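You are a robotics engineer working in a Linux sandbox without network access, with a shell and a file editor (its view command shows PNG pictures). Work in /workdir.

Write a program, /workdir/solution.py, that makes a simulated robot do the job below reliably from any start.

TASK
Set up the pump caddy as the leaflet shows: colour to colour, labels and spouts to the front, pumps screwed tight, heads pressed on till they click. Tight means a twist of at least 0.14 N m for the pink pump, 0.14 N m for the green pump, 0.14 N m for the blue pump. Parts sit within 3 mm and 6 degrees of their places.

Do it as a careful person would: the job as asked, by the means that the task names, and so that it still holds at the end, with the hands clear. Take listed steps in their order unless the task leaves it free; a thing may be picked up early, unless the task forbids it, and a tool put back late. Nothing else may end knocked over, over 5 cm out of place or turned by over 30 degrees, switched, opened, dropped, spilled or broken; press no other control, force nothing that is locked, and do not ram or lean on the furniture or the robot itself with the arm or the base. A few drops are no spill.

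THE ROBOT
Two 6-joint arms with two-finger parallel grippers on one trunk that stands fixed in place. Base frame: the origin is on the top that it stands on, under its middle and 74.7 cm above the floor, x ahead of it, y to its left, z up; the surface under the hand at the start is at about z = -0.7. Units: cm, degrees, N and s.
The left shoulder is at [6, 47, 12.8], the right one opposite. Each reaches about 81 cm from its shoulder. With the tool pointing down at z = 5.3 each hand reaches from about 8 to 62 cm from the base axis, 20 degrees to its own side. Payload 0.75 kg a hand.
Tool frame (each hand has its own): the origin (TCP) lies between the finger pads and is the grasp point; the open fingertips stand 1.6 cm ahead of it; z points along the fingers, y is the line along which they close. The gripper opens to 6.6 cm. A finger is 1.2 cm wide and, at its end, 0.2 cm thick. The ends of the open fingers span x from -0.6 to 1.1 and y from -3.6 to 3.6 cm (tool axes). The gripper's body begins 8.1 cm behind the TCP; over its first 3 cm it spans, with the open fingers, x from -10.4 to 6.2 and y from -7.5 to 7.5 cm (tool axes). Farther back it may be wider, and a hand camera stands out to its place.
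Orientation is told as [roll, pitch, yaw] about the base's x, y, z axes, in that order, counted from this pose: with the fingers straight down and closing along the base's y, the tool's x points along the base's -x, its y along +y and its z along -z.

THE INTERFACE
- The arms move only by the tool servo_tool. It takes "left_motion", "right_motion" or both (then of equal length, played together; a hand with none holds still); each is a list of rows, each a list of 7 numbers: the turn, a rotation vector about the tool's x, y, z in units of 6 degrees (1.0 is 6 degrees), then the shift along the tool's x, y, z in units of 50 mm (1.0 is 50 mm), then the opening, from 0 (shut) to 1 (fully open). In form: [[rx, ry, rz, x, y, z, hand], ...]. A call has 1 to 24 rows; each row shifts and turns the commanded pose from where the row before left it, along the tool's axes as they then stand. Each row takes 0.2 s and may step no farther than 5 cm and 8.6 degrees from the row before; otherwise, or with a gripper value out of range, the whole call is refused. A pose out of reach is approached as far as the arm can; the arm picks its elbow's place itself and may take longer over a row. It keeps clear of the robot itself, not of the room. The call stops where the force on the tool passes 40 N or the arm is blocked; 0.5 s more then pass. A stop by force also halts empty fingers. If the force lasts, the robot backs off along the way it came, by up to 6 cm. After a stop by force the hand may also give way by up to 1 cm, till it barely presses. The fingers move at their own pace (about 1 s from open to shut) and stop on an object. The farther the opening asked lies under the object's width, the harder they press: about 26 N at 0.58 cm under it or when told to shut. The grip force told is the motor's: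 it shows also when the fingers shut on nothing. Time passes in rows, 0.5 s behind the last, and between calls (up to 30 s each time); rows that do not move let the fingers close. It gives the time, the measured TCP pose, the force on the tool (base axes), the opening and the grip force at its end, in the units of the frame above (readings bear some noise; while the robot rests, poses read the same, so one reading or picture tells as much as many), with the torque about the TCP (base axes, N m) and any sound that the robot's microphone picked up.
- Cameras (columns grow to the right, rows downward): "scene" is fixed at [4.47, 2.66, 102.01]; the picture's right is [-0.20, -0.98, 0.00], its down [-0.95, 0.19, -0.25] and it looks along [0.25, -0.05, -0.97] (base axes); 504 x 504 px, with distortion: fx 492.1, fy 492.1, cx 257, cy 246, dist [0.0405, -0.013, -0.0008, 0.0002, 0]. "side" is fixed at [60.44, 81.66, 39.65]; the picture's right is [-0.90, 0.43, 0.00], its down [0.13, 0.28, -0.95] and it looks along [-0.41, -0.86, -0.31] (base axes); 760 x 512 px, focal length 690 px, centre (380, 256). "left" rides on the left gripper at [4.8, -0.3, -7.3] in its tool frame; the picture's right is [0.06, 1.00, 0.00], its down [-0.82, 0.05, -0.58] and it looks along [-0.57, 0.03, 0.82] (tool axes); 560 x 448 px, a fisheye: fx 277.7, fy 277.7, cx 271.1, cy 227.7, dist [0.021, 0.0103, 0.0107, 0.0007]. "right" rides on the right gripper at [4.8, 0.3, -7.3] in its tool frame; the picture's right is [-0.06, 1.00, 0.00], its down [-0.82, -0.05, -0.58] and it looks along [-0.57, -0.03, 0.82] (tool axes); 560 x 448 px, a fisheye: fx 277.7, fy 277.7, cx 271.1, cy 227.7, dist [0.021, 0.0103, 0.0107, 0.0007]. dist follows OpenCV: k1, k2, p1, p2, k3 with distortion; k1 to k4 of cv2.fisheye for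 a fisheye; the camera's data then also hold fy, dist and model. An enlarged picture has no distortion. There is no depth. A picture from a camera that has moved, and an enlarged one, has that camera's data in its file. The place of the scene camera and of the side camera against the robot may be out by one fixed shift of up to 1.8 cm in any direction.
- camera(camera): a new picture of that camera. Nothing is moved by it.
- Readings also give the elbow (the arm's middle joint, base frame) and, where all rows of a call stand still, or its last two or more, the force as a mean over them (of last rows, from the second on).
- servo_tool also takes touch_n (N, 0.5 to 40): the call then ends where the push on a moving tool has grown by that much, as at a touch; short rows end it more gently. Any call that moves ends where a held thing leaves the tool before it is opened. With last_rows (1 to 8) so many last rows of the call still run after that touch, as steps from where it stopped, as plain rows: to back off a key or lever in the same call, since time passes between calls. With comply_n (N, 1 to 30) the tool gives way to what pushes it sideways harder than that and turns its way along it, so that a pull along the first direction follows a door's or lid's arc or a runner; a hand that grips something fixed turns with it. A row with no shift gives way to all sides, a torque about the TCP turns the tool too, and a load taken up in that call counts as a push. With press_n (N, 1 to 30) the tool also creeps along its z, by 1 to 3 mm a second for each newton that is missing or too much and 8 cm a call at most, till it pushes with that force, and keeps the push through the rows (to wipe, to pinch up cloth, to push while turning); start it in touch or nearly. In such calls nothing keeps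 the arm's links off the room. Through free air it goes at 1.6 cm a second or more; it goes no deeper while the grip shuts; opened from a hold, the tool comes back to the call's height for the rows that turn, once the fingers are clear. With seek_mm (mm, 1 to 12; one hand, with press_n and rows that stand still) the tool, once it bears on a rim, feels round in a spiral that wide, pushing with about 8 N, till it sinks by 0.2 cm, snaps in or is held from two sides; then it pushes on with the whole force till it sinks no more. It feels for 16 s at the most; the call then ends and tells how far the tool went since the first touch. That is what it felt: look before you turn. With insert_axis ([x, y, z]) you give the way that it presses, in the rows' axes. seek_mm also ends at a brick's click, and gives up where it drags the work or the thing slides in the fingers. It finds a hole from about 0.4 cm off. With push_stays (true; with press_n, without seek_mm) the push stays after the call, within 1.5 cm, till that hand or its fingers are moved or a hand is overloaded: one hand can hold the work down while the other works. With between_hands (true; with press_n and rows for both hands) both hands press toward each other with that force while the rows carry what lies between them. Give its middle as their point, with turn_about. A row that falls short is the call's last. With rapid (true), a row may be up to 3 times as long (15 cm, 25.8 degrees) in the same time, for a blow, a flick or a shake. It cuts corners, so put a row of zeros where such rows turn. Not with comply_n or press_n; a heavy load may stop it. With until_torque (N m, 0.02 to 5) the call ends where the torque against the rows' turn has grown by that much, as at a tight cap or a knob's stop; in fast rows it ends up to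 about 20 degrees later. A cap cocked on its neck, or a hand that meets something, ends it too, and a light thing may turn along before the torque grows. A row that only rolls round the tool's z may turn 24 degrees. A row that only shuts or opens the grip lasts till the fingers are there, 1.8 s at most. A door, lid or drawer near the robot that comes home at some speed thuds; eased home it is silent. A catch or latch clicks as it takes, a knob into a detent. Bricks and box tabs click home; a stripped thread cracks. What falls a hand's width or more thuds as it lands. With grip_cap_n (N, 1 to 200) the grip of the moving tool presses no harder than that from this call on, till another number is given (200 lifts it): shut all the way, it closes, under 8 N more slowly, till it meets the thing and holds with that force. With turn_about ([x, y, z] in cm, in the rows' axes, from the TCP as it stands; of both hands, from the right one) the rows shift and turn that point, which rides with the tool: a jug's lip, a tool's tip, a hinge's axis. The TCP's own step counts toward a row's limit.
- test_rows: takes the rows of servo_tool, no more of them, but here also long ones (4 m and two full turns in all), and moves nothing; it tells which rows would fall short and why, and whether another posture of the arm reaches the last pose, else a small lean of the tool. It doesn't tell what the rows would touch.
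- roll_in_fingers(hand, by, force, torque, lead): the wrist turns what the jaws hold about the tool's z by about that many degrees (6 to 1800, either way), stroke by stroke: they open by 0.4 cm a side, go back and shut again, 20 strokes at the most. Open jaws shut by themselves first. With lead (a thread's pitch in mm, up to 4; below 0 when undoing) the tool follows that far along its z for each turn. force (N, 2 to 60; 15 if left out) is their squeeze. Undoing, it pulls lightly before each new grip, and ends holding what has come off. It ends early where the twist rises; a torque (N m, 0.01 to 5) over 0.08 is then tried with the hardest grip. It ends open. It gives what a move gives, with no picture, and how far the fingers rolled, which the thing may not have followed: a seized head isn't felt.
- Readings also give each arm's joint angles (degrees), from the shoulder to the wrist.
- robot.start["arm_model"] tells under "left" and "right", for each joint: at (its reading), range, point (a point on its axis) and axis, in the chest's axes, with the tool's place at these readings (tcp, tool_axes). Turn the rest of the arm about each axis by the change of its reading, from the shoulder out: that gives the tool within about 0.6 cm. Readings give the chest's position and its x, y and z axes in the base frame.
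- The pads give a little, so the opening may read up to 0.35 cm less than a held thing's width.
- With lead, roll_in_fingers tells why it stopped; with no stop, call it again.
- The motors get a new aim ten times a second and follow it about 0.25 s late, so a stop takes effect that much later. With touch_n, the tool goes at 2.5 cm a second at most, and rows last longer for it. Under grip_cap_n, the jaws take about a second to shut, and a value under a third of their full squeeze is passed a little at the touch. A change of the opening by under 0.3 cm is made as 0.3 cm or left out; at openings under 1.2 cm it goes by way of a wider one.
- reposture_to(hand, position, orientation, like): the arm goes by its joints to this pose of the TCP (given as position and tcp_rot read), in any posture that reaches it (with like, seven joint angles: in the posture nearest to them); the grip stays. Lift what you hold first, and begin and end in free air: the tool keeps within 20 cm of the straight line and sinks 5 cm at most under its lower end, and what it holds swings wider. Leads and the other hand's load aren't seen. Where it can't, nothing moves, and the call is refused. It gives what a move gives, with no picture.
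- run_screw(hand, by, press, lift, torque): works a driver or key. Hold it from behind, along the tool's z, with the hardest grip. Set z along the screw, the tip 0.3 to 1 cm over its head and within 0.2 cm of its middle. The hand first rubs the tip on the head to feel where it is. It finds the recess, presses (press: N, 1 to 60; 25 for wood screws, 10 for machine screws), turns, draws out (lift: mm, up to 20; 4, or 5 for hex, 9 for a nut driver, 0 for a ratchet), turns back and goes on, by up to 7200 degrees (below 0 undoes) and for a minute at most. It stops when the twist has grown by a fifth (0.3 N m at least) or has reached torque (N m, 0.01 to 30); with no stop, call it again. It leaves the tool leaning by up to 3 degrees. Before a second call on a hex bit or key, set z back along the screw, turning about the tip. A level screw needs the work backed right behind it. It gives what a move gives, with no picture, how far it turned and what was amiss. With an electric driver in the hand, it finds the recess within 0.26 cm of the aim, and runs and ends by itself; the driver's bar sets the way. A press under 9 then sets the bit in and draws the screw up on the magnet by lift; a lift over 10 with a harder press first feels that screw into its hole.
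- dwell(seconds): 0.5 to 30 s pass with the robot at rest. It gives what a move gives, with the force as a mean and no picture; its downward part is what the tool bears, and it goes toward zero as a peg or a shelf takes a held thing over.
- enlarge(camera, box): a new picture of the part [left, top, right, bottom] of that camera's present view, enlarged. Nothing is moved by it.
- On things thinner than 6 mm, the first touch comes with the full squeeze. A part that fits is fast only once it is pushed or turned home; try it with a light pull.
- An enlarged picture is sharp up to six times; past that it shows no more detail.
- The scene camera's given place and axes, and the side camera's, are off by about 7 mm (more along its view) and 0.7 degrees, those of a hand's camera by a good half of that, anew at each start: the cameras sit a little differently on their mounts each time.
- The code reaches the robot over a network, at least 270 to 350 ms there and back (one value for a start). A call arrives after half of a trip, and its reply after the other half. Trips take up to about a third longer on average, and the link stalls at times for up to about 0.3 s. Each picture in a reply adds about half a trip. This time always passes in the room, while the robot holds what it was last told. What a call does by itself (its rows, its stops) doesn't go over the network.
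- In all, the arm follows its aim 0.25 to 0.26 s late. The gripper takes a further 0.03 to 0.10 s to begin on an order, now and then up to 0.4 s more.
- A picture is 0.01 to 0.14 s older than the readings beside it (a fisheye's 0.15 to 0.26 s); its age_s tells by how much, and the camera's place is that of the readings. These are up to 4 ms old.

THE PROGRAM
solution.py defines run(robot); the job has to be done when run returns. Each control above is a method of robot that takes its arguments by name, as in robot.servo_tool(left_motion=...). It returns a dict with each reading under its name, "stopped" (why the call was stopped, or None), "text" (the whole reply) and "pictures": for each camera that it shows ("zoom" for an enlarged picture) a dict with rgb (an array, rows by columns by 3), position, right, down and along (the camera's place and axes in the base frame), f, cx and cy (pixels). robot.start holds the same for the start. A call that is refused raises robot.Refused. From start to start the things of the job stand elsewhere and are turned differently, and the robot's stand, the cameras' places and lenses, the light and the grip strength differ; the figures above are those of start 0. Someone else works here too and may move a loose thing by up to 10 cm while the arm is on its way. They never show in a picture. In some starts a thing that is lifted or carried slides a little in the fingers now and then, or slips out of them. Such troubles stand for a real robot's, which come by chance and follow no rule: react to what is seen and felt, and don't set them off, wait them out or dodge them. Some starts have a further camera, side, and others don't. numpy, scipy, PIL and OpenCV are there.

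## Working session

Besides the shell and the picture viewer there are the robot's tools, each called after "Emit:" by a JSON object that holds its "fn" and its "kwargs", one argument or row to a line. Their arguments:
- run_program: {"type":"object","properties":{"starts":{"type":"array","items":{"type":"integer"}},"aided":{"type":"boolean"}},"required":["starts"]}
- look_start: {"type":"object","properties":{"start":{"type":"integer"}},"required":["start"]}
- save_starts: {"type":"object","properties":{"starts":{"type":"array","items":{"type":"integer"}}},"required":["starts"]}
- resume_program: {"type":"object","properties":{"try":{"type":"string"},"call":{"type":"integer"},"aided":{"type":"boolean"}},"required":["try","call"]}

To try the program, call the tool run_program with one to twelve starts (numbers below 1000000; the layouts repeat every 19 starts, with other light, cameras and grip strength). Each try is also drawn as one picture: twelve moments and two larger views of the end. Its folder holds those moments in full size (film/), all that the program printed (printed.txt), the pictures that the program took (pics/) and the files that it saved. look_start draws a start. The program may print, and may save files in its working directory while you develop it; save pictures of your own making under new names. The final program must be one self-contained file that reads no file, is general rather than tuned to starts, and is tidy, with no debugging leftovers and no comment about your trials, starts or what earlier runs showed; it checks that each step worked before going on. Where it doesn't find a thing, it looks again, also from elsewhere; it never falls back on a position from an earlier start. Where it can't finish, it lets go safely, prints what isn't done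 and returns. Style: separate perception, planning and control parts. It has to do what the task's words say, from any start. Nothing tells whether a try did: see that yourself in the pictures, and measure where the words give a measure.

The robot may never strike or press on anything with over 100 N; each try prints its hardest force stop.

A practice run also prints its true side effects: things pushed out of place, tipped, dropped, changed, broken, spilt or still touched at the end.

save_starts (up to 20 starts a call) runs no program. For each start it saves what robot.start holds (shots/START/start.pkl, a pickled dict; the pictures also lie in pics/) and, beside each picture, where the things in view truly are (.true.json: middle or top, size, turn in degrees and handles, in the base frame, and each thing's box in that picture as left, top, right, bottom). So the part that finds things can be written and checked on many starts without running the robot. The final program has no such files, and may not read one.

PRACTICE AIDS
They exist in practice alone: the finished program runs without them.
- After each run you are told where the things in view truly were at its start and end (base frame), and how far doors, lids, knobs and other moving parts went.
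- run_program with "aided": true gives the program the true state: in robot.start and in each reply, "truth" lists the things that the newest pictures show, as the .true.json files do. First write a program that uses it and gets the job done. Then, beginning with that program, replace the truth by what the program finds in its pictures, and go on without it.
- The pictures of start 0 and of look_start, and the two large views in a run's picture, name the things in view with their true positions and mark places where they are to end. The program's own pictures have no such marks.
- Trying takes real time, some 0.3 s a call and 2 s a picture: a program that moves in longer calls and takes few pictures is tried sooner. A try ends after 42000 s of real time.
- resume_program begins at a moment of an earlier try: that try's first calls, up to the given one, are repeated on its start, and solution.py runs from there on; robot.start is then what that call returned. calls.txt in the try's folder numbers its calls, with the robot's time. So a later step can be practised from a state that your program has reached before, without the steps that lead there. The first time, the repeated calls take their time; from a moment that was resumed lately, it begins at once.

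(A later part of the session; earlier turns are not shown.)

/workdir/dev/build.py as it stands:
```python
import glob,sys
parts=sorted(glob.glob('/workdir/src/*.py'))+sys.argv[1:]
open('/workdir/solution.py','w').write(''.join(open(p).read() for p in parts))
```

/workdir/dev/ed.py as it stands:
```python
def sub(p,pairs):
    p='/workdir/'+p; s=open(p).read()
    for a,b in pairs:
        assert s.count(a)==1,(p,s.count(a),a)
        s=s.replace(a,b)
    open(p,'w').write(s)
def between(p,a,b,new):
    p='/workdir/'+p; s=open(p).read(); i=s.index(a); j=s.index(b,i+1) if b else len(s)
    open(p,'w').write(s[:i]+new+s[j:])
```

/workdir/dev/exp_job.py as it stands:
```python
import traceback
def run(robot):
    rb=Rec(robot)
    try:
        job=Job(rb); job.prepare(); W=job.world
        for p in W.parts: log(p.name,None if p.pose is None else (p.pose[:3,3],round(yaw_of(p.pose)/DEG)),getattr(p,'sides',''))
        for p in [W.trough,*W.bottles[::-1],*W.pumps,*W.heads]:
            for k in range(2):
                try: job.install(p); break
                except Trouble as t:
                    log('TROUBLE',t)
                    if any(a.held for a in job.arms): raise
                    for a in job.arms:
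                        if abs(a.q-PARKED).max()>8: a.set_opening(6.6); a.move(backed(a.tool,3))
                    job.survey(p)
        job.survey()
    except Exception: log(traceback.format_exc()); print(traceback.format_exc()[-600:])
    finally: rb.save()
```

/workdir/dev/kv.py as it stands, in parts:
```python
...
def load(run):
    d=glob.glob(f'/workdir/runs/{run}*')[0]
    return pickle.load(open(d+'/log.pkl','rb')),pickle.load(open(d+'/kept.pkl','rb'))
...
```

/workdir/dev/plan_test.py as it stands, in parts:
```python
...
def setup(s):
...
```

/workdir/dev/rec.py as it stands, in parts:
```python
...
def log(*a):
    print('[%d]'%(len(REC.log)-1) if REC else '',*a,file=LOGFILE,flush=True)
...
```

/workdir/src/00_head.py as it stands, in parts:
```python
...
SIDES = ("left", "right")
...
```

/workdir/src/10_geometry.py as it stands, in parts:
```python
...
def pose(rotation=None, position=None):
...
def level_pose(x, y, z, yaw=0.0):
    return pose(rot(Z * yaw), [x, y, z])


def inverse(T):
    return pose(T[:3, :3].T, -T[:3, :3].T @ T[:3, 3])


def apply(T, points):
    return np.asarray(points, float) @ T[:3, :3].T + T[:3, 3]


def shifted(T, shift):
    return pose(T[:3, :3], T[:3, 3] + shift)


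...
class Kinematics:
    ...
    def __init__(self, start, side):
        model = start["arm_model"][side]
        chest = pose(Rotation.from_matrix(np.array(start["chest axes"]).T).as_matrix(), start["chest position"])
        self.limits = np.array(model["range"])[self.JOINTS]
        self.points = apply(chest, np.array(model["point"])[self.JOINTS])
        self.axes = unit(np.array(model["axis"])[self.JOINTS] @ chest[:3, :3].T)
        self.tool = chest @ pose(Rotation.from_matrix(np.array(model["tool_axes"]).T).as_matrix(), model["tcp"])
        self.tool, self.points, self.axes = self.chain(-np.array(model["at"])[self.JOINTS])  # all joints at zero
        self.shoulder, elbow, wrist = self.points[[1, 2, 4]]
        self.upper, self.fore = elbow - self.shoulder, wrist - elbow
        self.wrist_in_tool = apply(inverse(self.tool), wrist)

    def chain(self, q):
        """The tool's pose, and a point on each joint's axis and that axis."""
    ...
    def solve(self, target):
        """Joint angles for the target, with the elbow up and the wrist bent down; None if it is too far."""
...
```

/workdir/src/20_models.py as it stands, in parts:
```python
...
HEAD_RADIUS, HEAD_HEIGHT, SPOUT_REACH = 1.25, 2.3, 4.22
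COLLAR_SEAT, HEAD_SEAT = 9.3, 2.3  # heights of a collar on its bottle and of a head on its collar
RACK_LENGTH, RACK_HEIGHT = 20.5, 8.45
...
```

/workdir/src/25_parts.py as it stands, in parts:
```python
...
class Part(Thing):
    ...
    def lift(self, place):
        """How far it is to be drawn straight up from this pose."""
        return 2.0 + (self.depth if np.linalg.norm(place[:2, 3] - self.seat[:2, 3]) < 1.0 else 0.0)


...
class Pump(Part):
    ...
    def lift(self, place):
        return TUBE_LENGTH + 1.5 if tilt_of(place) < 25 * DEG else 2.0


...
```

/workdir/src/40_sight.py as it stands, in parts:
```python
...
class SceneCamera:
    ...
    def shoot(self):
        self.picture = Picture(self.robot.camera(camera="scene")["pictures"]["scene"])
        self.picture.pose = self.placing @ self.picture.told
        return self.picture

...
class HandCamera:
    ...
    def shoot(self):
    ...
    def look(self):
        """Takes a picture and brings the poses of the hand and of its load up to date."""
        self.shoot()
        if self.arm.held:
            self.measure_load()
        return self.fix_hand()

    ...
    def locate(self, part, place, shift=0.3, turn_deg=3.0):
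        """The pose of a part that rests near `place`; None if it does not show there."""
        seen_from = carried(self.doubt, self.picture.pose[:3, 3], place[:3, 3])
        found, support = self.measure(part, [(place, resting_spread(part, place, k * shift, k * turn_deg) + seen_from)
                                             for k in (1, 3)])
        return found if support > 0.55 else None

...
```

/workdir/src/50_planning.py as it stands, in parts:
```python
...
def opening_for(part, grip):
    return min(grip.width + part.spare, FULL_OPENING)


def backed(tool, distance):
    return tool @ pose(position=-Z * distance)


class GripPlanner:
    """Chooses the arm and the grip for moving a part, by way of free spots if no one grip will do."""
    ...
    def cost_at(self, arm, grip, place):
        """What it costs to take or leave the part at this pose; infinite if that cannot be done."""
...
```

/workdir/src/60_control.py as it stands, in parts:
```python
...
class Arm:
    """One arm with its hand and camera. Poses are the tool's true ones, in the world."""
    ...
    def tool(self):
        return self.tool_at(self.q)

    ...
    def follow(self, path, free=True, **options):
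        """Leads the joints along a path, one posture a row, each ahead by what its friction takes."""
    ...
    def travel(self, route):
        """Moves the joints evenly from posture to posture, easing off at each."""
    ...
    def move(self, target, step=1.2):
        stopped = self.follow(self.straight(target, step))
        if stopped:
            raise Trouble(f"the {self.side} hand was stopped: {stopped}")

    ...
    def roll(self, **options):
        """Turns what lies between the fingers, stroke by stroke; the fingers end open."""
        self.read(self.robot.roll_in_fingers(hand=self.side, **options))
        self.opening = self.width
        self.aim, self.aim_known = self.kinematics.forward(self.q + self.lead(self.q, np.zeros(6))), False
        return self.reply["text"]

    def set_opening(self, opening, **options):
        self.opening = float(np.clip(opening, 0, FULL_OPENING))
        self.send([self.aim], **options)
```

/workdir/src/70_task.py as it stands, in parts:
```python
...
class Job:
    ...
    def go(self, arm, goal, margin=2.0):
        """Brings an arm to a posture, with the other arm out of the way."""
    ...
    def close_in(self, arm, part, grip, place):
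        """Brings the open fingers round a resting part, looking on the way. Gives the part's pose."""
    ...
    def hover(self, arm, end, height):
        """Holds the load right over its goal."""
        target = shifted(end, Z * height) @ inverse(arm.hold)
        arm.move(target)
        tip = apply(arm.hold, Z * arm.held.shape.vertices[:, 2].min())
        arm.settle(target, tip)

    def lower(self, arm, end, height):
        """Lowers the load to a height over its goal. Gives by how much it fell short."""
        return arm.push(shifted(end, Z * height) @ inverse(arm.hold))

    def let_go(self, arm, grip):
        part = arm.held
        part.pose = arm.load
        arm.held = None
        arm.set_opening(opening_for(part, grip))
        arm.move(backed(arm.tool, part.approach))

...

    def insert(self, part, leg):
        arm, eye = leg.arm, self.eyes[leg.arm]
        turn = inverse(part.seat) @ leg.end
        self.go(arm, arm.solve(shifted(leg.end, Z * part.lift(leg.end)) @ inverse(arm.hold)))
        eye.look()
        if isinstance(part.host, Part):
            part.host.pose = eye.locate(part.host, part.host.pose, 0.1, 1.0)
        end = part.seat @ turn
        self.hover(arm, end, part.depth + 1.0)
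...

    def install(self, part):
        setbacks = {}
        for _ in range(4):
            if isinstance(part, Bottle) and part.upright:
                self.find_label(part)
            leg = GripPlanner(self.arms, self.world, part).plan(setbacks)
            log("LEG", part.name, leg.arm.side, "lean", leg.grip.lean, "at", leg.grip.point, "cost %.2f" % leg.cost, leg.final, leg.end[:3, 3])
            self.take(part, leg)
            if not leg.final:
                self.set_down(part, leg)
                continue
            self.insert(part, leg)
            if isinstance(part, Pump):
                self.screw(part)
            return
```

```bash
cd /workdir && for r in 012_start2 012_start13; do n=$(grep -n "screw " runs/$r/log.txt | head -1 | cut -d: -f1); tail -n +$n runs/$r/log.txt | grep -E "screw|rolled|strokes|stopped|left_pos|left_joint|left_width|left_wrist|sound|measure .* pump|twist|height|LEG" | cut -c1-200 | head -70; echo; done
```

```text
[213] screw left 0.4677629093740887
[216] measure pink pump sup 0.97 n 29 [ 0.13 -0.02  0.04  0.00 -0.05 -0.02] at [-7.07  2.72 10.72]
[218] measure pink pump sup 1.00 n 35 [ 0.02  0.02  0.03  0.01 -0.03  0.03] at [-7.05  2.74 10.75]
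left_position: [31.19, 1.79, 13.62]
left_wrist_torque: [0.07, -0.03, 0.03]
left_width: 3.1
left_joint angles: [59.4, 33.6, 0.0, 58.3, 3.9, 87.5, -175.4]
fingers rolled: 228.0
strokes: 6
stopped: the arm has no room for the strokes
[222] measure pink pump sup 0.84 n 54 [-0.21 -0.03 -0.06 -0.17  0.01  0.10] at [-7.26  2.71 10.69]
[222] measure pink pump sup 0.83 n 54 [-0.22 -0.04 -0.07 -0.15  0.03  1.00] at [-7.27  2.71 10.68]
left_position: [31.18, 2.05, 17.35]
left_wrist_torque: [-0.21, -0.11, 0.03]
left_width: 6.6
left_joint angles: [59.3, 33.5, 0.0, 51.3, 3.7, 94.8, -125.6]
stopped: the force on the tool changed by as much as was asked; the commanded pose is now the measured one
fingers rolled: 31.0
strokes: 1
[224] measure pink pump sup 0.94 n 33 [ 0.13 -0.04 -0.01 -0.00  0.01 -0.01] at [-7.13  2.67 10.68]
left_position: [31.18, 2.05, 17.35]
left_wrist_torque: [-0.19, -0.15, 0.01]
left_width: 0.0
left_joint angles: [59.3, 33.5, 0.0, 51.3, 3.7, 94.8, -125.6]
fingers rolled: 0.0
strokes: 0
stopped: the jaws are shut, and hold nothing
[226] measure pink pump sup 0.00 n 8 [-0.01 -0.03 -0.00  0.00 -0.00 -0.01] at [-7.14  2.65 10.68]
[226] measure pink pump sup 0.00 n 8 [-0.01 -0.03 -0.00  0.00 -0.00 -0.06] at [-7.14  2.65 10.68]
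left_position: [31.18, 2.05, 17.35]
left_wrist_torque: [-0.17, -0.17, -0.02]
left_width: 0.0
left_joint angles: [59.3, 33.5, 0.0, 51.3, 3.7, 94.8, -125.6]
fingers rolled: 0.0
strokes: 0
stopped: the jaws are shut, and hold nothing
[228] measure pink pump sup 0.00 n 8 [-0.01 -0.03 -0.00  0.00 -0.00 -0.00] at [-7.14  2.65 10.68]
[228] measure pink pump sup 0.00 n 8 [-0.01 -0.03 -0.01  0.00 -0.00 -0.02] at [-7.14  2.65 10.67]
[229] LEG green pump right lean 0 at [ 0.00  0.00  0.85] cost 0.27 True [-0.05  2.59 10.17]
[234] measure green pump sup 0.89 n 62 [ 0.07  0.02 -0.06  0.06 -0.09 -0.03] at [ 25.54  11.05   8.38]
[236] measure green pump sup 0.97 n 57 [-0.00 -0.00 -0.09 -0.06 -0.11 -0.16] at [ 25.54  11.04   8.29]
[240] measure green pump sup 0.86 n 80 [-0.02  0.04  0.01 -0.19 -0.13 -0.02] at [ 25.53  11.07   8.28]
[244] measure green pump sup 0.67 n 70 [ 0.02 -0.01  0.02 -0.19  0.36  0.01] at [  0.03   2.30  19.66]
[244] measure green pump sup 0.65 n 68 [ 0.01 -0.01  0.02 -0.20  0.62 -0.36] at [  0.03   2.29  19.66]
[248] measure green pump sup 0.74 n 78 [-0.03 -0.00 -0.02 -0.02  0.23 -0.03] at [  0.05   2.62  20.15]
[248] measure green pump sup 0.75 n 79 [-0.04  0.00 -0.03  0.02  0.39 -1.18] at [  0.03   2.62  20.14]
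[260] measure green pump sup 0.66 n 46 [-0.00  0.01 -0.00  0.16 -0.18 -0.00] at [  0.08   2.75  13.63]
[260] measure green pump sup 0.69 n 48 [-0.00  0.02 -0.01  0.30 -0.57 -0.51] at [  0.08   2.75  13.62]
[267] height 1.50 short -0.09 [-0.15  2.68 11.57] 
[268] height 1.20 short 0.12 [-0.16  2.68 11.41] 
[269] height 0.90 short 0.20 [-0.12  2.66 11.23] 
[270] height 0.60 short 0.34 [-0.19  2.69 11.06] 
[271] measure green pump sup 0.77 n 43 [-0.00  0.01 -0.02  0.19 -0.14 -0.01] at [-0.16  2.73 11.02]
[271] measure green pump sup 0.77 n 43 [-0.04  0.04 -0.07  0.66 -0.18  0.16] at [-0.19  2.76 10.98]
[274] measure green pump sup 0.97 n 29 [ 0.23  0.00 -0.04  0.01  0.08  0.01] at [  0.07   2.73  10.98]
[274] screw right 0.0465448441846078
[276] measure green pump sup 0.97 n 31 [ 0.00  0.01 -0.08 -0.01 -0.01  0.01] at [  0.07   2.74  10.91]
[278] measure green pump sup 1.00 n 40 [-0.03  0.01 -0.06 -0.01 -0.04 -0.06] at [  0.04   2.75  10.85]
left_position: [25.92, 56.14, 27.12]
left_wrist_torque: [0.02, 0.13, -0.01]
left_width: 0.0
left_joint angles: [-24.8, -25.5, 0.0, 106.6, 0.2, 99.4, -24.4]
fingers rolled: 192.0
strokes: 5
[282] measure green pump sup 0.94 n 51 [-0.01 -0.05 -0.14 -0.12 -0.03 -0.15] at [  0.03   2.70  10.71]
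left_position: [25.92, 56.13, 27.12]
left_wrist_torque: [-0.06, -0.06, 0.0]
left_width: 0.0
left_joint angles: [-24.8, -25.5, 0.0, 106.6, 0.1, 99.4, -24.3]
fingers rolled: 2.0

[193] screw right 0.06884340101396369
[195] measure pink pump sup 0.86 n 25 [-0.02 -0.05 -0.04  0.02 -0.04 -0.11] at [-7.04  2.65 11.28]
[197] measure pink pump sup 0.88 n 30 [ 0.00 -0.01 -0.06  0.03 -0.04 -0.01] at [-7.04  2.64 11.22]
left_position: [26.33, 56.06, 27.84]
left_wrist_torque: [0.06, -0.23, -0.02]
left_width: 6.4
left_joint angles: [-24.1, -25.2, 0.0, 105.0, 0.1, 99.9, -24.0]
fingers rolled: 165.0
strokes: 5
stopped: the arm has no room for the strokes
[201] measure pink pump sup 0.61 n 30 [-0.22 -0.25 -0.21  0.05  0.00 -0.04] at [-7.26  2.40 11.01]
[201] measure pink pump sup 0.58 n 29 [-0.28 -0.26 -0.13  0.01 -0.03  4.53] at [-7.32  2.38 11.09]
left_position: [26.32, 56.06, 27.84]
left_wrist_torque: [0.06, -0.18, -0.02]
left_width: 6.4
left_joint angles: [-24.1, -25.2, 0.0, 105.0, 0.1, 99.9, -24.0]
fingers rolled: 60.0
strokes: 3
[203] measure pink pump sup 0.94 n 44 [-0.09  0.31 -0.23 -0.05 -0.05 -0.01] at [-7.34  2.71 10.78]
left_position: [26.31, 56.05, 27.83]
left_wrist_torque: [0.08, -0.23, -0.05]
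left_width: 6.4
left_joint angles: [-24.1, -25.2, 0.0, 105.0, 0.1, 99.9, -24.0]
fingers rolled: 3.0
strokes: 3
stopped: the arm has no room for the strokes
[205] measure pink pump sup 0.58 n 25 [ 0.11  0.24 -0.02 -0.01  0.02  0.10] at [-7.23  2.95 10.76]
[205] measure pink pump sup 0.33 n 14 [-0.48 -0.57  0.01 -0.01 -0.02  0.32] at [-7.82  2.14 10.79]
left_position: [26.28, 56.04, 27.85]
left_wrist_torque: [-0.01, 0.02, 0.07]
left_width: 6.4
left_joint angles: [-24.1, -25.2, 0.0, 105.0, 0.1, 100.0, -24.0]
fingers rolled: 50.0
strokes: 2
stopped: the grip shut on nothing
[207] measure pink pump sup 0.00 n 11 [-0.06 -0.14 -0.04  0.01 -0.00 -0.01] at [-7.29  2.81 10.72]
[207] measure pink pump sup 0.00 n 7 [ 0.34 -0.39  0.00 -0.00  0.01 -0.11] at [-6.89  2.56 10.76]
[208] LEG green pump right lean 0 at [ 0.00  0.00  0.85] cost 0.16 True [  0.14   2.78  12.63]
[211] measure green pump sup 0.97 n 65 [ 0.06  0.04 -0.01  0.02 -0.00 -0.16] at [ 25.51  11.09   8.46]
[213] measure green pump sup 0.93 n 71 [-0.02  0.02 -0.03  0.07 -0.01  0.03] at [ 25.49  11.10   8.43]
[217] measure green pump sup 0.89 n 78 [-0.00  0.01 -0.01  0.04 -0.03 -0.01] at [ 25.47  11.10   8.42]
[220] measure green pump sup 0.81 n 87 [ 0.00  0.00  0.00 -0.05  0.45  0.02] at [  0.13   2.72  22.07]
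[220] measure green pump sup 0.81 n 86 [ 0.01 -0.00  0.02 -0.04  0.82  0.81] at [  0.14   2.72  22.10]
```

View /workdir/runs/012_start2/film.png

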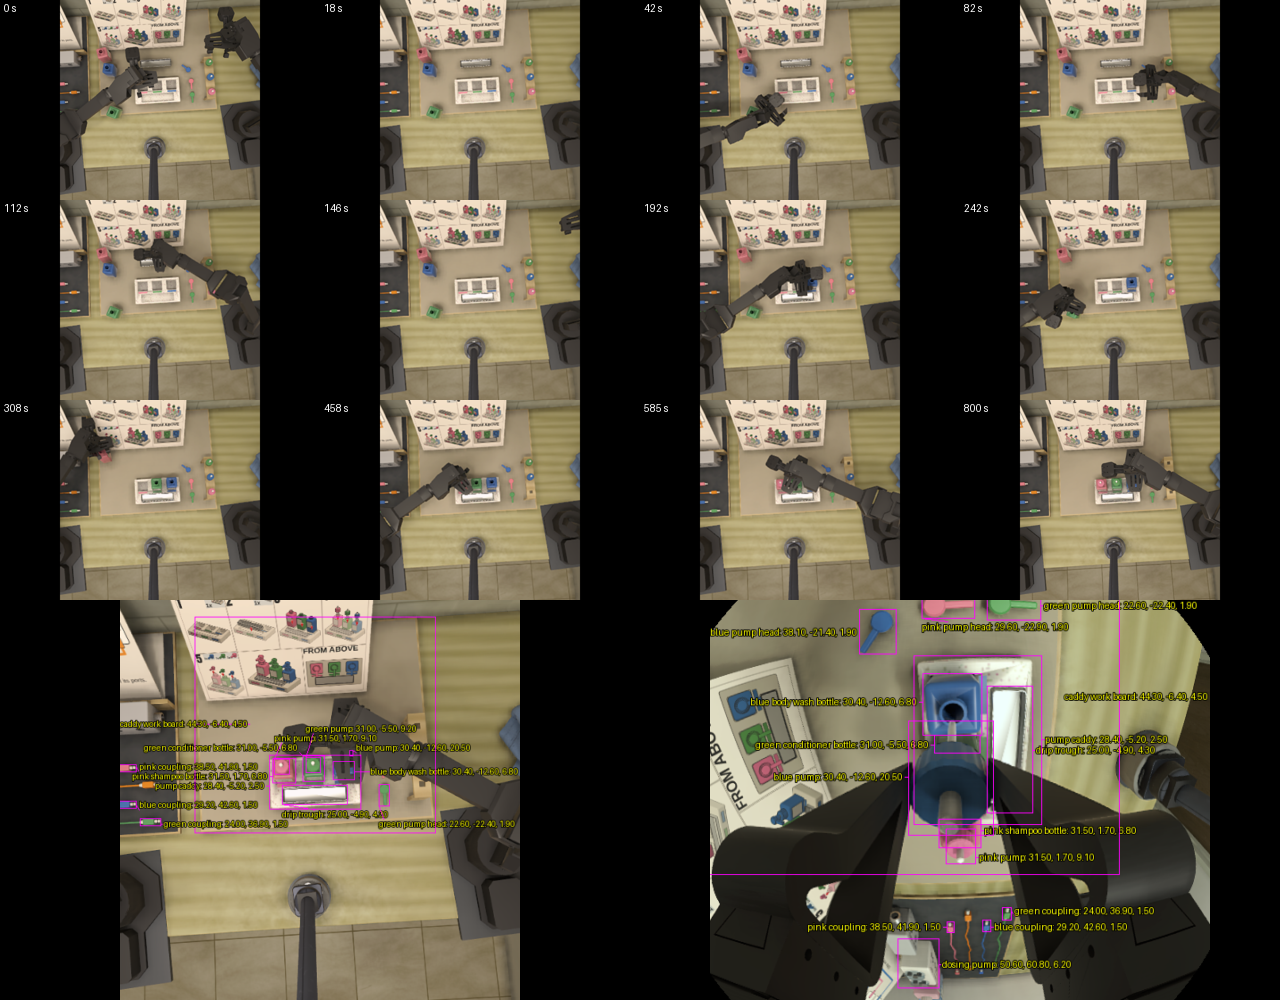

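```bash
cd /workdir/dev && cat > rl.py <<'EOF'
# roll_in_fingers calls of a run
from kv import *
for run in sys.argv[1:]:
    L,K=load(run); last={}
    for i,(n,k,o) in enumerate(L):
        if n=='roll_in_fingers':
            h=k['hand']; p=last[h]
            print(run,i,{a:b for a,b in k.items()},'dt %.1f'%(o['time_s']-p['time_s']),'\n   before',np.array(p[h+'_position']),np.array(p[h+'_joint angles'])[[0,1,3,4,5,6]],'w',p[h+'_width'],'\n   after ',np.array(o[h+'_position']),np.array(o[h+'_joint angles'])[[0,1,3,4,5,6]],'w',o[h+'_width'],o[h+'_grip_force'],o[h+'_wrist_torque'],'\n  ',{a:b for a,b in o.items() if not a.startswith(('left','right','chest','text','truth','time','pictures'))})
        for h in SIDES:
            if h+'_position' in o: last[h]=o
EOF
python3 rl.py 012_start2 012_start13
```

```text
012_start2 221 {'hand': 'left', 'by': 360, 'force': 15, 'torque': 0.2, 'lead': 3.0} dt 41.6 
   before [ 31.23   1.66  13.82] [59.40 33.50 58.00  3.90 87.50 -4.30] w 4.81 
   after  [ 31.19   1.79  13.62] [  59.40   33.60   58.30    3.90   87.50 -175.40] w 3.1 12.2 [0.07, -0.03, 0.03] 
   {'stopped': 'the arm has no room for the strokes', 'fingers rolled': 228.0, 'strokes': 6}
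012_start2 223 {'hand': 'left', 'by': 360, 'force': 15, 'torque': 0.2, 'lead': 3.0} dt 40.1 
   before [ 31.19   1.79  13.62] [  59.40   33.60   58.30    3.90   87.50 -175.40] w 3.1 
   after  [ 31.18   2.05  17.35] [  59.30   33.50   51.30    3.70   94.80 -125.60] w 6.6 0.0 [-0.21, -0.11, 0.03] 
   {'stopped': 'the force on the tool changed by as much as was asked; the commanded pose is now the measured one', 'fingers rolled': 31.0, 'strokes': 1}
012_start2 225 {'hand': 'left', 'by': 360, 'force': 15, 'torque': 0.2, 'lead': 3.0} dt 5.9 
   before [ 31.18   2.05  17.35] [  59.30   33.50   51.30    3.70   94.80 -125.60] w 6.6 
   after  [ 31.18   2.05  17.35] [  59.30   33.50   51.30    3.70   94.80 -125.60] w 0.0 18.9 [-0.19, -0.15, 0.01] 
   {'stopped': 'the jaws are shut, and hold nothing', 'fingers rolled': 0.0, 'strokes': 0}
012_start2 227 {'hand': 'left', 'by': 360, 'force': 15, 'torque': 0.2, 'lead': 3.0} dt 3.1 
   before [ 31.18   2.05  17.35] [  59.30   33.50   51.30    3.70   94.80 -125.60] w 0.0 
   after  [ 31.18   2.05  17.35] [  59.30   33.50   51.30    3.70   94.80 -125.60] w 0.0 19.0 [-0.17, -0.17, -0.02] 
   {'stopped': 'the jaws are shut, and hold nothing', 'fingers rolled': 0.0, 'strokes': 0}
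012_start2 281 {'hand': 'right', 'by': 360, 'force': 15, 'torque': 0.2, 'lead': 3.0} dt 71.2 
   before [31.49 -5.57 13.83] [59.70 27.20 68.50 -3.20 85.10  1.20] w 4.75 
   after  [31.85 -5.71 14.43] [ 58.80  26.90  67.80  -2.00  85.60 175.40] w 6.55 0.1 [0.16, -0.04, 0.0] 
   {'stopped': None, 'fingers rolled': 192.0, 'strokes': 5}
012_start2 283 {'hand': 'right', 'by': 360, 'force': 15, 'torque': 0.2, 'lead': 3.0} dt 64.6 
   before [31.85 -5.71 14.43] [ 58.80  26.90  67.80  -2.00  85.60 175.40] w 6.55 
   after  [31.78 -5.79 14.83] [ 58.40  27.00  66.90  -1.10  86.70 175.20] w 0.68 26.1 [0.31, -0.17, 0.02] 
   {'stopped': 'the grip shut on nothing', 'fingers rolled': 2.0, 'strokes': 2}
012_start2 285 {'hand': 'right', 'by': 360, 'force': 15, 'torque': 0.2, 'lead': 3.0} dt 22.8 
   before [31.78 -5.79 14.83] [ 58.40  27.00  66.90  -1.10  86.70 175.20] w 0.68 
   after  [31.65 -5.81 14.88] [ 58.20  27.00  66.90  -0.20  87.10 175.20] w 0.7 12.8 [-0.16, -0.02, 0.02] 
   {'stopped': 'the arm has no room for the strokes', 'fingers rolled': 3.0, 'strokes': 3}
012_start2 287 {'hand': 'right', 'by': 360, 'force': 15, 'torque': 0.2, 'lead': 3.0} dt 23.1 
   before [31.65 -5.81 14.88] [ 58.20  27.00  66.90  -0.20  87.10 175.20] w 0.7 
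   after  [31.67 -5.79 15.08] [  57.90   27.10   66.30    0.40   87.60  147.50] w 0.66 27.5 [-0.16, -0.1, 0.04] 
   {'stopped': 'the arm has no room for the strokes', 'fingers rolled': 3.0, 'strokes': 3}
012_start13 200 {'hand': 'right', 'by': 360, 'force': 15, 'torque': 0.2, 'lead': 3.0} dt 35.3 
   before [27.75 -2.09 13.42] [64.60 28.10 67.80 -1.10 82.20  1.80] w 4.77 
   after  [27.62 -2.17 13.31] [ 64.60  28.80  66.80  -0.90  83.70 150.10] w 3.14 15.2 [-0.07, 0.05, 0.04] 
   {'stopped': 'the arm has no room for the strokes', 'fingers rolled': 165.0, 'strokes': 5}
012_start13 202 {'hand': 'right', 'by': 360, 'force': 15, 'torque': 0.2, 'lead': 3.0} dt 73.9 
   before [27.62 -2.17 13.31] [ 64.60  28.80  66.80  -0.90  83.70 150.10] w 3.14 
   after  [28.02 -1.82 13.73] [ 64.10  29.20  65.40  -0.10  83.90 175.40] w 6.59 0.1 [0.01, 0.03, 0.03] 
   {'stopped': None, 'fingers rolled': 60.0, 'strokes': 3}
012_start13 204 {'hand': 'right', 'by': 360, 'force': 15, 'torque': 0.2, 'lead': 3.0} dt 32.3 
   before [28.02 -1.82 13.73] [ 64.10  29.20  65.40  -0.10  83.90 175.40] w 6.59 
   after  [28.11 -1.98 14.02] [  63.70   29.50   64.30    0.30   85.40  156.00] w 3.07 15.8 [-0.16, -0.02, 0.05] 
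   {'stopped': 'the arm has no room for the strokes', 'fingers rolled': 3.0, 'strokes': 3}
012_start13 206 {'hand': 'right', 'by': 360, 'force': 15, 'torque': 0.2, 'lead': 3.0} dt 38.1 
   before [28.11 -1.98 14.02] [  63.70   29.50   64.30    0.30   85.40  156.00] w 3.07 
   after  [28.20 -1.91 14.40] [  63.60   29.40   63.80    0.40   85.70  134.40] w 0.67 21.6 [0.1, -0.02, -0.02] 
   {'stopped': 'the grip shut on nothing', 'fingers rolled': 50.0, 'strokes': 2}
```

```bash
cd /workdir && grep -E "LEG|height|TROUBLE|settled|measure green bottle" runs/012_start13/log.txt | cut -c1-150 | sed -n '1,75p'; grep -E "measure blue bottle" runs/012_start2/log.txt | tail -4
```

```text
[47] LEG trough right lean 0 at [-2.50  0.00  2.00] cost 0.10 True [ 0.00 -3.43  2.60]
[54] settled 0 [-0.03  0.01 -0.12 -0.01  0.10 -0.06]
[60] settled 0 [ 0.01  0.01 -0.08 -0.04 -0.06 -0.04]
[67] settled 5 [ 0.04  0.12 -0.11  0.12 -0.28  0.08]
[68] height 0.40 short 0.49 [-0.03 -3.55  3.49] 
[74] LEG blue bottle right lean -30 at [ 0.00  0.00  7.40] cost 0.92 True [ 7.20  2.65  0.80]
[81] settled 1 [-0.06  0.02 -0.04  0.17  0.37  0.09]
[88] settled 0 [-0.06 -0.00 -0.06  0.02  0.08 -0.20]
[92] settled 2 [ 0.03  0.00 -0.02  0.04  0.01 -0.10]
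[93] height 2.20 short -0.07 [ 7.22  2.69  2.93] 
[94] height 0.10 short -0.10 [ 7.17  2.70  0.80] 
[95] height -0.30 short 0.27 [ 7.11  2.76  0.75] 
[101] measure green bottle sup 0.84 n 99 [-0.09  0.02 -0.07 -0.11  0.05  3.85] at [-28.98   9.09  -0.03]
[101] measure green bottle sup 0.81 n 96 [-0.08  0.02 -0.07 -0.16  0.01  4.83] at [-28.97   9.09  -0.04]
[101] LEG green bottle left lean -30 at [ 0.00  0.00  7.40] cost 0.89 True [ 0.00  2.65  0.80]
[105] measure green bottle sup 0.96 n 133 [-0.09 -0.13 -0.06  0.08  0.47 -1.81] at [-29.06   8.97  -0.09]
[107] measure green bottle sup 0.91 n 137 [-0.03  0.00 -0.01 -0.11  0.19  0.51] at [-29.10   8.97  -0.10]
[109] settled 0 [-0.09  0.02 -0.01  0.02 -0.11  0.23]
[111] measure green bottle sup 0.80 n 166 [ 0.06 -0.01 -0.01 -0.77 -0.18 -0.71] at [-29.05   8.95  -0.11]
[111] measure green bottle sup 0.83 n 147 [ 0.06  0.03 -0.04 -0.42 -0.06 -1.35] at [-29.05   8.99  -0.14]
[115] measure green bottle sup 0.87 n 176 [-0.02 -0.00 -0.02  0.09 -0.23 -0.55] at [ 0.04  2.50  5.48]
[117] settled 1 [ 0.02  0.05  0.02  0.05 -0.26  0.38]
[118] measure green bottle sup 0.83 n 141 [ 0.01  0.03 -0.01  0.17 -0.21  0.05] at [-0.03  2.64  4.55]
[118] measure green bottle sup 0.88 n 179 [ 0.00  0.03  0.00  0.19 -0.08  0.14] at [-0.04  2.64  4.56]
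[124] settled 5 [ 0.05 -0.05 -0.04 -0.09 -0.25 -0.14]
[125] height 2.20 short 0.34 [ 0.14  2.81  3.34] 
[126] measure green bottle sup 0.80 n 135 [ 0.01 -0.04  0.01 -0.24  0.07 -0.03] at [ 0.12  2.78  3.33]
[126] measure green bottle sup 0.80 n 135 [ 0.00 -0.05  0.01 -0.30  0.24 -0.11] at [ 0.12  2.77  3.33]
[129] measure green bottle sup 0.51 n 69 [-0.28 -0.05  0.01 -0.22  0.14  0.77] at [-0.15  2.73  3.34]
[129] measure green bottle sup 0.50 n 69 [-0.12 -0.01  0.17  0.01  0.10  2.85] at [ 0.00  2.77  3.50]
[134] LEG pink bottle left lean -15 at [ 0.00  0.00  7.40] cost 0.21 True [-7.20  2.65  0.80]
[140] settled 0 [-0.03  0.03 -0.04  0.14 -0.11 -0.09]
[146] settled 0 [-0.01  0.04  0.06  0.07 -0.08 -0.03]
[150] settled 2 [-0.04  0.01 -0.05 -0.07  0.07 -0.07]
[151] height 2.20 short -0.01 [-7.17  2.62  2.98] 
[152] height 0.10 short 0.04 [-7.17  2.65  0.94] 
[153] height -0.30 short 0.27 [-7.18  2.69  0.77] 
[157] LEG pink pump right lean 0 at [ 0.00  0.00  0.85] cost 0.28 True [-7.36  2.76 10.20]
[164] settled 0 [ 0.01 -0.03 -0.10 -0.20 -0.03  0.12]
[170] settled 0 [ 0.00  0.04 -0.01  0.11 -0.21 -0.09]
[177] settled 5 [ 0.00  0.12 -0.02  0.29 -0.05 -0.12]
[184] settled 5 [ 0.12 -0.03 -0.01 -0.09 -0.31  0.10]
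[186] settled 0 [-0.05 -0.01  0.04 -0.09  0.11  0.13]
[187] height 1.50 short 0.07 [-7.30  2.64 11.77] 
[188] height 1.20 short 0.30 [-7.35  2.71 11.69] 
[189] height 0.90 short 0.35 [-7.35  2.71 11.43] 
[199] settled 0 [-0.08  0.01  0.05  0.01 -0.01  0.14]
[208] LEG green pump right lean 0 at [ 0.00  0.00  0.85] cost 0.16 True [  0.14   2.78  12.63]
[215] settled 0 [ 0.01  0.10 -0.08  0.21 -0.29 -0.10]
[220] measure green bottle sup 0.31 n 24 [-0.01  0.13 -0.04  0.06  0.01 -0.17] at [ 0.12  2.91  3.29]
[220] measure green bottle sup 0.45 n 33 [-0.26 -0.04 -0.02  0.01  0.05  0.35] at [-0.13  2.74  3.32]
[110] measure blue bottle sup 0.34 n 39 [-0.18 -0.03 -0.27 -0.01 -0.11  0.32] at [ 7.05  2.61  3.04]
[110] measure blue bottle sup 0.35 n 41 [-0.22 -0.11 -0.23  0.10 -0.09 -3.19] at [ 7.01  2.52  3.08]
[301] measure blue bottle sup 0.44 n 31 [-0.12  0.03  0.01  0.02  0.02  0.13] at [ 7.11  2.66  3.32]
[301] measure blue bottle sup 0.43 n 30 [-0.19 -0.30 -0.06  0.01  0.08  0.27] at [ 7.04  2.33  3.25]
```

```bash
cd /workdir/dev
cat > /tmp/e3.py <<'EOF'
import sys; sys.path.insert(0,'/workdir/dev')
from ed import *
sub('src/20_models.py',[("COLLAR_SEAT, HEAD_SEAT = 9.3, 2.3","COLLAR_SEAT, HEAD_SEAT = 9.9, 2.3")])
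between('src/70_task.py','    def insert(','    def install(','''    def sink(self, arm, end, enough):
        """Presses the load down until it is no more than `enough` over its goal, or gets no farther."""
        part, stalls = arm.held, 0
        gap = arm.load[2, 3] - end[2, 3]
        while gap > enough and stalls < 2:
            entering = gap > part.depth - 0.7
            height = part.depth - 0.6 if gap > part.depth + 0.1 else gap - (0.7 if entering or stalls else 1.2)
            self.lower(arm, end, max(height, enough - 0.5))
            gap, before = arm.load[2, 3] - end[2, 3], gap
            log("sink", arm.load[:3, 3] - end[:3, 3])
            stalls = stalls + 1 if before - gap < 0.1 else 0
        return gap

    def insert(self, part, leg):
        arm, eye = leg.arm, self.eyes[leg.arm]
        turn = inverse(part.seat) @ leg.end
        self.go(arm, arm.solve(shifted(leg.end, Z * part.lift(leg.end)) @ inverse(arm.hold)))
        eye.look()
        if isinstance(part.host, Part):
            found = eye.locate(part.host, part.host.pose, 0.1, 1.0)
            part.host.pose = part.host.pose if found is None else found
        end = part.seat @ turn
        self.hover(arm, end, part.depth + 1.0)
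        eye.look()
        self.hover(arm, end, part.depth + 0.4)
        if isinstance(part, Pump):
            self.lower(arm, end, part.depth - 0.6)
            self.hover(arm, end, 2.5)
            eye.look()
            self.hover(arm, end, 1.8)
            for height in np.arange(1.2, -1.0, -0.3):
                short = self.lower(arm, end, height)
                log("height %.2f short %.2f" % (height, short), arm.load[:3, 3])
                if short > 0.45:
                    break
        elif isinstance(part, Head):
            for height in np.arange(part.depth - 0.1, -2.0, -0.2):
                short = self.lower(arm, end, height)
                log("height %.2f short %.2f" % (height, short), arm.load[:3, 3], {k: v for k, v in arm.reply.items() if not k.startswith(("left", "right", "chest", "text", "truth", "time", "pictures"))})
                if short > 1.0 or arm.reply["stopped"]:
                    break
        else:
            self.sink(arm, end, -0.1)
        eye.look()
        self.let_go(arm, leg.grip)
        eye.look()
        found = eye.locate(part, part.pose, 0.3, 2.0)
        part.pose = part.pose if found is None else found
        part.seated = True

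    def screw(self, pump):
        planner = GripPlanner(self.arms, self.world, pump)
        grip = pump.grips[0]
        options = [(planner.cost_at(arm, grip, way) + abs(arm.solve(way @ grip.tool)[5] + 130) / 30, arm, way) for arm in self.arms for way in [level_pose(*pump.pose[:3, 3], t) for t in pump.turns] if arm.solve(way @ grip.tool) is not None]
        cost, arm, way = min(options, key=lambda o: o[0])
        log("screw", arm.side, cost)
        self.close_in(arm, pump, grip, way)
        for stroke in range(4):
            arm.set_opening(0, grip_cap_n=20)
            start, tight = arm.tool, False
            first = arm.q.copy()
            for turn in np.arange(12, 265, 12):
                q = arm.solve(shifted(start, -Z * (0.1 + 0.3 * turn / 360)))
                q[5] = first[5] + turn
                before = arm.q[5]
                arm.follow([(arm.q + q) / 2, q], free=False)
                twist = arm.reply[arm.side + "_wrist_torque"][2]
                log("turn", turn, "lag %.2f twist %.2f" % (q[5] - arm.q[5], twist), arm.tool[:3, 3] - start[:3, 3], arm.force, arm.width, {k: v for k, v in arm.reply.items() if v and not k.startswith(("left", "right", "chest", "text", "truth", "time", "pictures"))})
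                if abs(twist) > 0.26:
                    tight = True
                    break
            self.eyes[arm].shoot()
            log("truth", [(n, t["centre"], t["yaw"], t["tilt"]) for n, t in REC.truth.items() if n == pump.name or n == "pump caddy" or n.startswith(pump.colour) and "bottle" in n])
            arm.set_opening(opening_for(pump, grip), grip_cap_n=200)
            if not tight:
                q = arm.q.copy()
                q[5] = first[5]
                arm.travel([q])
            self.eyes[arm].look()
            found = self.eyes[arm].locate(pump, pump.pose)
            pump.pose = pump.pose if found is None else found
            if tight:
                break
        arm.move(backed(arm.tool, pump.approach))

''')
EOF
python3 /tmp/e3.py && cd /workdir && python3 dev/build.py dev/rec.py dev/exp_job.py && python3 - <<'EOF'
import sys; sys.path.insert(0,'/workdir/dev')
import os; os.chdir('/workdir/dev')
from plan_test import *
W,arms=setup(2)
for a in arms: print(a.kinematics.axes[5]@a.kinematics.tool[:3,2], a.kinematics.limits[5])
EOF
```

```text
-0.9999997074060221 [-175.00  175.00]
0.9999996789180414 [-175.00  175.00]
```

```bash
cd /workdir/dev && cat > /tmp/e4.py <<'EOF'
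import sys; sys.path.insert(0,'/workdir/dev')
from ed import *
sub('src/10_geometry.py',[("        self.wrist_in_tool = apply(inverse(self.tool), wrist)\n","        self.wrist_in_tool = apply(inverse(self.tool), wrist)\n        self.roll = np.eye(6)[5] * np.sign(self.axes[5] @ self.tool[:3, 2])  # the joints' turn that rolls the tool by a degree\n")])
sub('src/70_task.py',[("abs(arm.solve(way @ grip.tool)[5] + 130)","abs(arm.solve(way @ grip.tool) @ arm.kinematics.roll + 130)"),("q[5] = first[5] + turn","q[5] = first[5] + turn * arm.kinematics.roll[5]")])
EOF
python3 /tmp/e4.py && cd /workdir && python3 dev/build.py dev/rec.py dev/exp_job.py
```

```text
(no output)
```

Emit:
{"fn": "run_program", "kwargs": {
  "starts": [2,13],
  "aided": true
}}

```text
start 2: the program ran to its end; ended at 1232 s after 695 calls; force stops 0; side effects: none; picture: runs/013_start2/film.png
truly, at the start (base frame, cm): pink shampoo bottle middle [49.3, 18.7, 6.0], turned 6.0 degrees; green conditioner bottle middle [20.2, 16.7, 6.0], turned 150.0 degrees; blue body wash bottle middle [41.4, 16.6, 6.0], turned 76.0 degrees; drip trough middle [42.8, -6.3, 1.7], turned -94.0 degrees; pink pump middle [23.5, -30.4, 6.9], turned -94.0 degrees; pink pump head middle [29.6, -22.9, 1.9], turned -94.0 degrees; green pump middle [37.5, -31.5, 6.9], turned -94.0 degrees; green pump head middle [22.6, -22.4, 1.9], turned -94.0 degrees; blue pump middle [30.5, -31.0, 6.9], turned -94.0 degrees; blue pump head middle [38.1, -21.4, 1.9], turned 134.0 degrees; pump caddy middle [28.4, -5.2, 2.5], turned -94.0 degrees; caddy work board middle [44.3, -6.4, 4.5], turned -94.0 degrees; caddy leaflet middle [61.6, -1.7, 14.0], turned -94.0 degrees; orange coupling middle [33.4,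 36.2, 1.5], turned -102.0 degrees; blue pyjama shorts middle [27.6, -66.3, 3.1], its own corners (two of the hem, then the upper outer ends) [[26.2, -70.9, -0.1], [38.0, -71.2, 0.0], [40.2, -60.5, 0.3], [25.5, -56.8, 0.1]], the middle of its top edge [35.4, -64.7, 0.0], 19% lying open; green coupling middle [24.0, 36.9, 1.5], turned -102.0 degrees
truly, at the end (base frame, cm): pink shampoo bottle middle [31.5, 1.8, 6.8], turned -95.0 degrees; green conditioner bottle middle [31.0, -5.4, 6.8], turned -95.0 degrees; blue body wash bottle middle [30.5, -12.6, 6.8], turned -94.0 degrees; drip trough middle [25.0, -5.1, 4.3], turned -94.0 degrees; pink pump middle [31.5, 1.8, 8.9], turned 155.0 degrees; pink pump head middle [29.9, 2.0, 15.3], turned -95.0 degrees; green pump middle [31.0, -5.4, 8.6], turned 4.0 degrees; green pump head middle [29.5, -5.3, 14.7], turned -95.0 degrees; blue pump middle [30.5, -12.6, 8.6], turned -9.0 degrees; blue pump head middle [29.0, -12.5, 14.3], turned -94.0 degrees; blue pyjama shorts middle [27.6, -66.3, 3.1], its own corners (two of the hem, then the upper outer ends) [[26.2, -70.9, -0.1], [38.0, -71.2, 0.0], [40.2, -60.5, 0.3], [25.5, -56.8, 0.1]], the middle of its top edge [35.4, -64.7, 0.0], 19% lying open; blue coupling middle [29.2, 42.6, 1.5], turned -102.0 degrees; green coupling middle [24.0, 36.9, 1.5], turned -102.0 degrees; pink coupling middle [38.5, 41.9, 1.5], turned -102.0 degrees; orange coupling middle [33.4, 36.2, 1.5], turned -102.0 degrees; dosing pump middle [50.6, 60.8, 6.2], turned -94.0 degrees

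start 13: the program ran to its end; ended at 1203 s after 701 calls; force stops 0; side effects: none; picture: runs/013_start13/film.png
truly, at the start (base frame, cm): pink shampoo bottle middle [12.4, 13.8, 4.7], turned -119.0 degrees; green conditioner bottle middle [39.8, 17.0, 5.6], turned -2.0 degrees; blue body wash bottle middle [35.8, 8.9, 5.6], turned -44.0 degrees; drip trough middle [36.9, -14.9, 1.4], turned -86.0 degrees; pink pump middle [14.9, -32.9, 6.6], turned -104.0 degrees; pink pump head middle [22.2, -26.5, 1.5], turned -104.0 degrees; green pump middle [28.4, -36.4, 6.6], turned -104.0 degrees; green pump head middle [15.4, -24.8, 1.5], turned -104.0 degrees; blue pump middle [21.7, -34.7, 6.6], turned -104.0 degrees; blue pump head middle [29.0, -28.2, 1.5], turned -104.0 degrees; blue coupling middle [32.9, 38.0, 1.2], turned -112.0 degrees; pink coupling middle [42.0, 35.8, 1.2], turned -112.0 degrees; dosing pump middle [57.1, 52.3, 5.8], turned -104.0 degrees; orange coupling middle [36.0, 31.1, 1.2], turned -112.0 degrees; green coupling middle [26.9, 33.4, 1.2], turned -112.0 degrees; inlet block middle [53.0, 30.7, 4.3], turned -104.0 degrees
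truly, at the end (base frame, cm): pink shampoo bottle middle [28.3, -2.5, 6.4], turned -105.0 degrees; green conditioner bottle middle [26.5, -9.5, 6.4], turned -103.0 degrees; blue body wash bottle middle [24.8, -16.5, 6.4], turned -105.0 degrees; drip trough middle [20.6, -8.0, 4.0], turned -105.0 degrees; pink pump middle [28.3, -2.5, 8.2], turned -35.0 degrees; pink pump head middle [26.9, -2.2, 14.4], turned -104.0 degrees; green pump middle [26.5, -9.5, 8.2], turned 12.0 degrees; green pump head middle [25.1, -9.2, 14.4], turned -104.0 degrees; blue pump middle [24.8, -16.5, 8.5], turned 2.0 degrees; blue pump head middle [23.3, -16.1, 14.3], turned -104.0 degrees; blue pyjama shorts middle [12.7, -68.9, 2.7], its own corners (two of the hem, then the upper outer ends) [[10.6, -73.3, -0.4], [22.2, -75.6, -0.4], [26.2, -65.4, -0.1], [12.3, -59.2, -0.2]], the middle of its top edge [20.7, -68.7, -0.4], 19% lying open; blue coupling middle [32.9, 38.0, 1.2], turned -112.0 degrees; green coupling middle [26.9, 33.4, 1.2], turned -112.0 degrees; pink coupling middle [42.0, 35.8, 1.2], turned -112.0 degrees; orange coupling middle [36.0, 31.1, 1.2], turned -112.0 degrees; dosing pump middle [57.1, 52.3, 5.8], turned -104.0 degrees
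```

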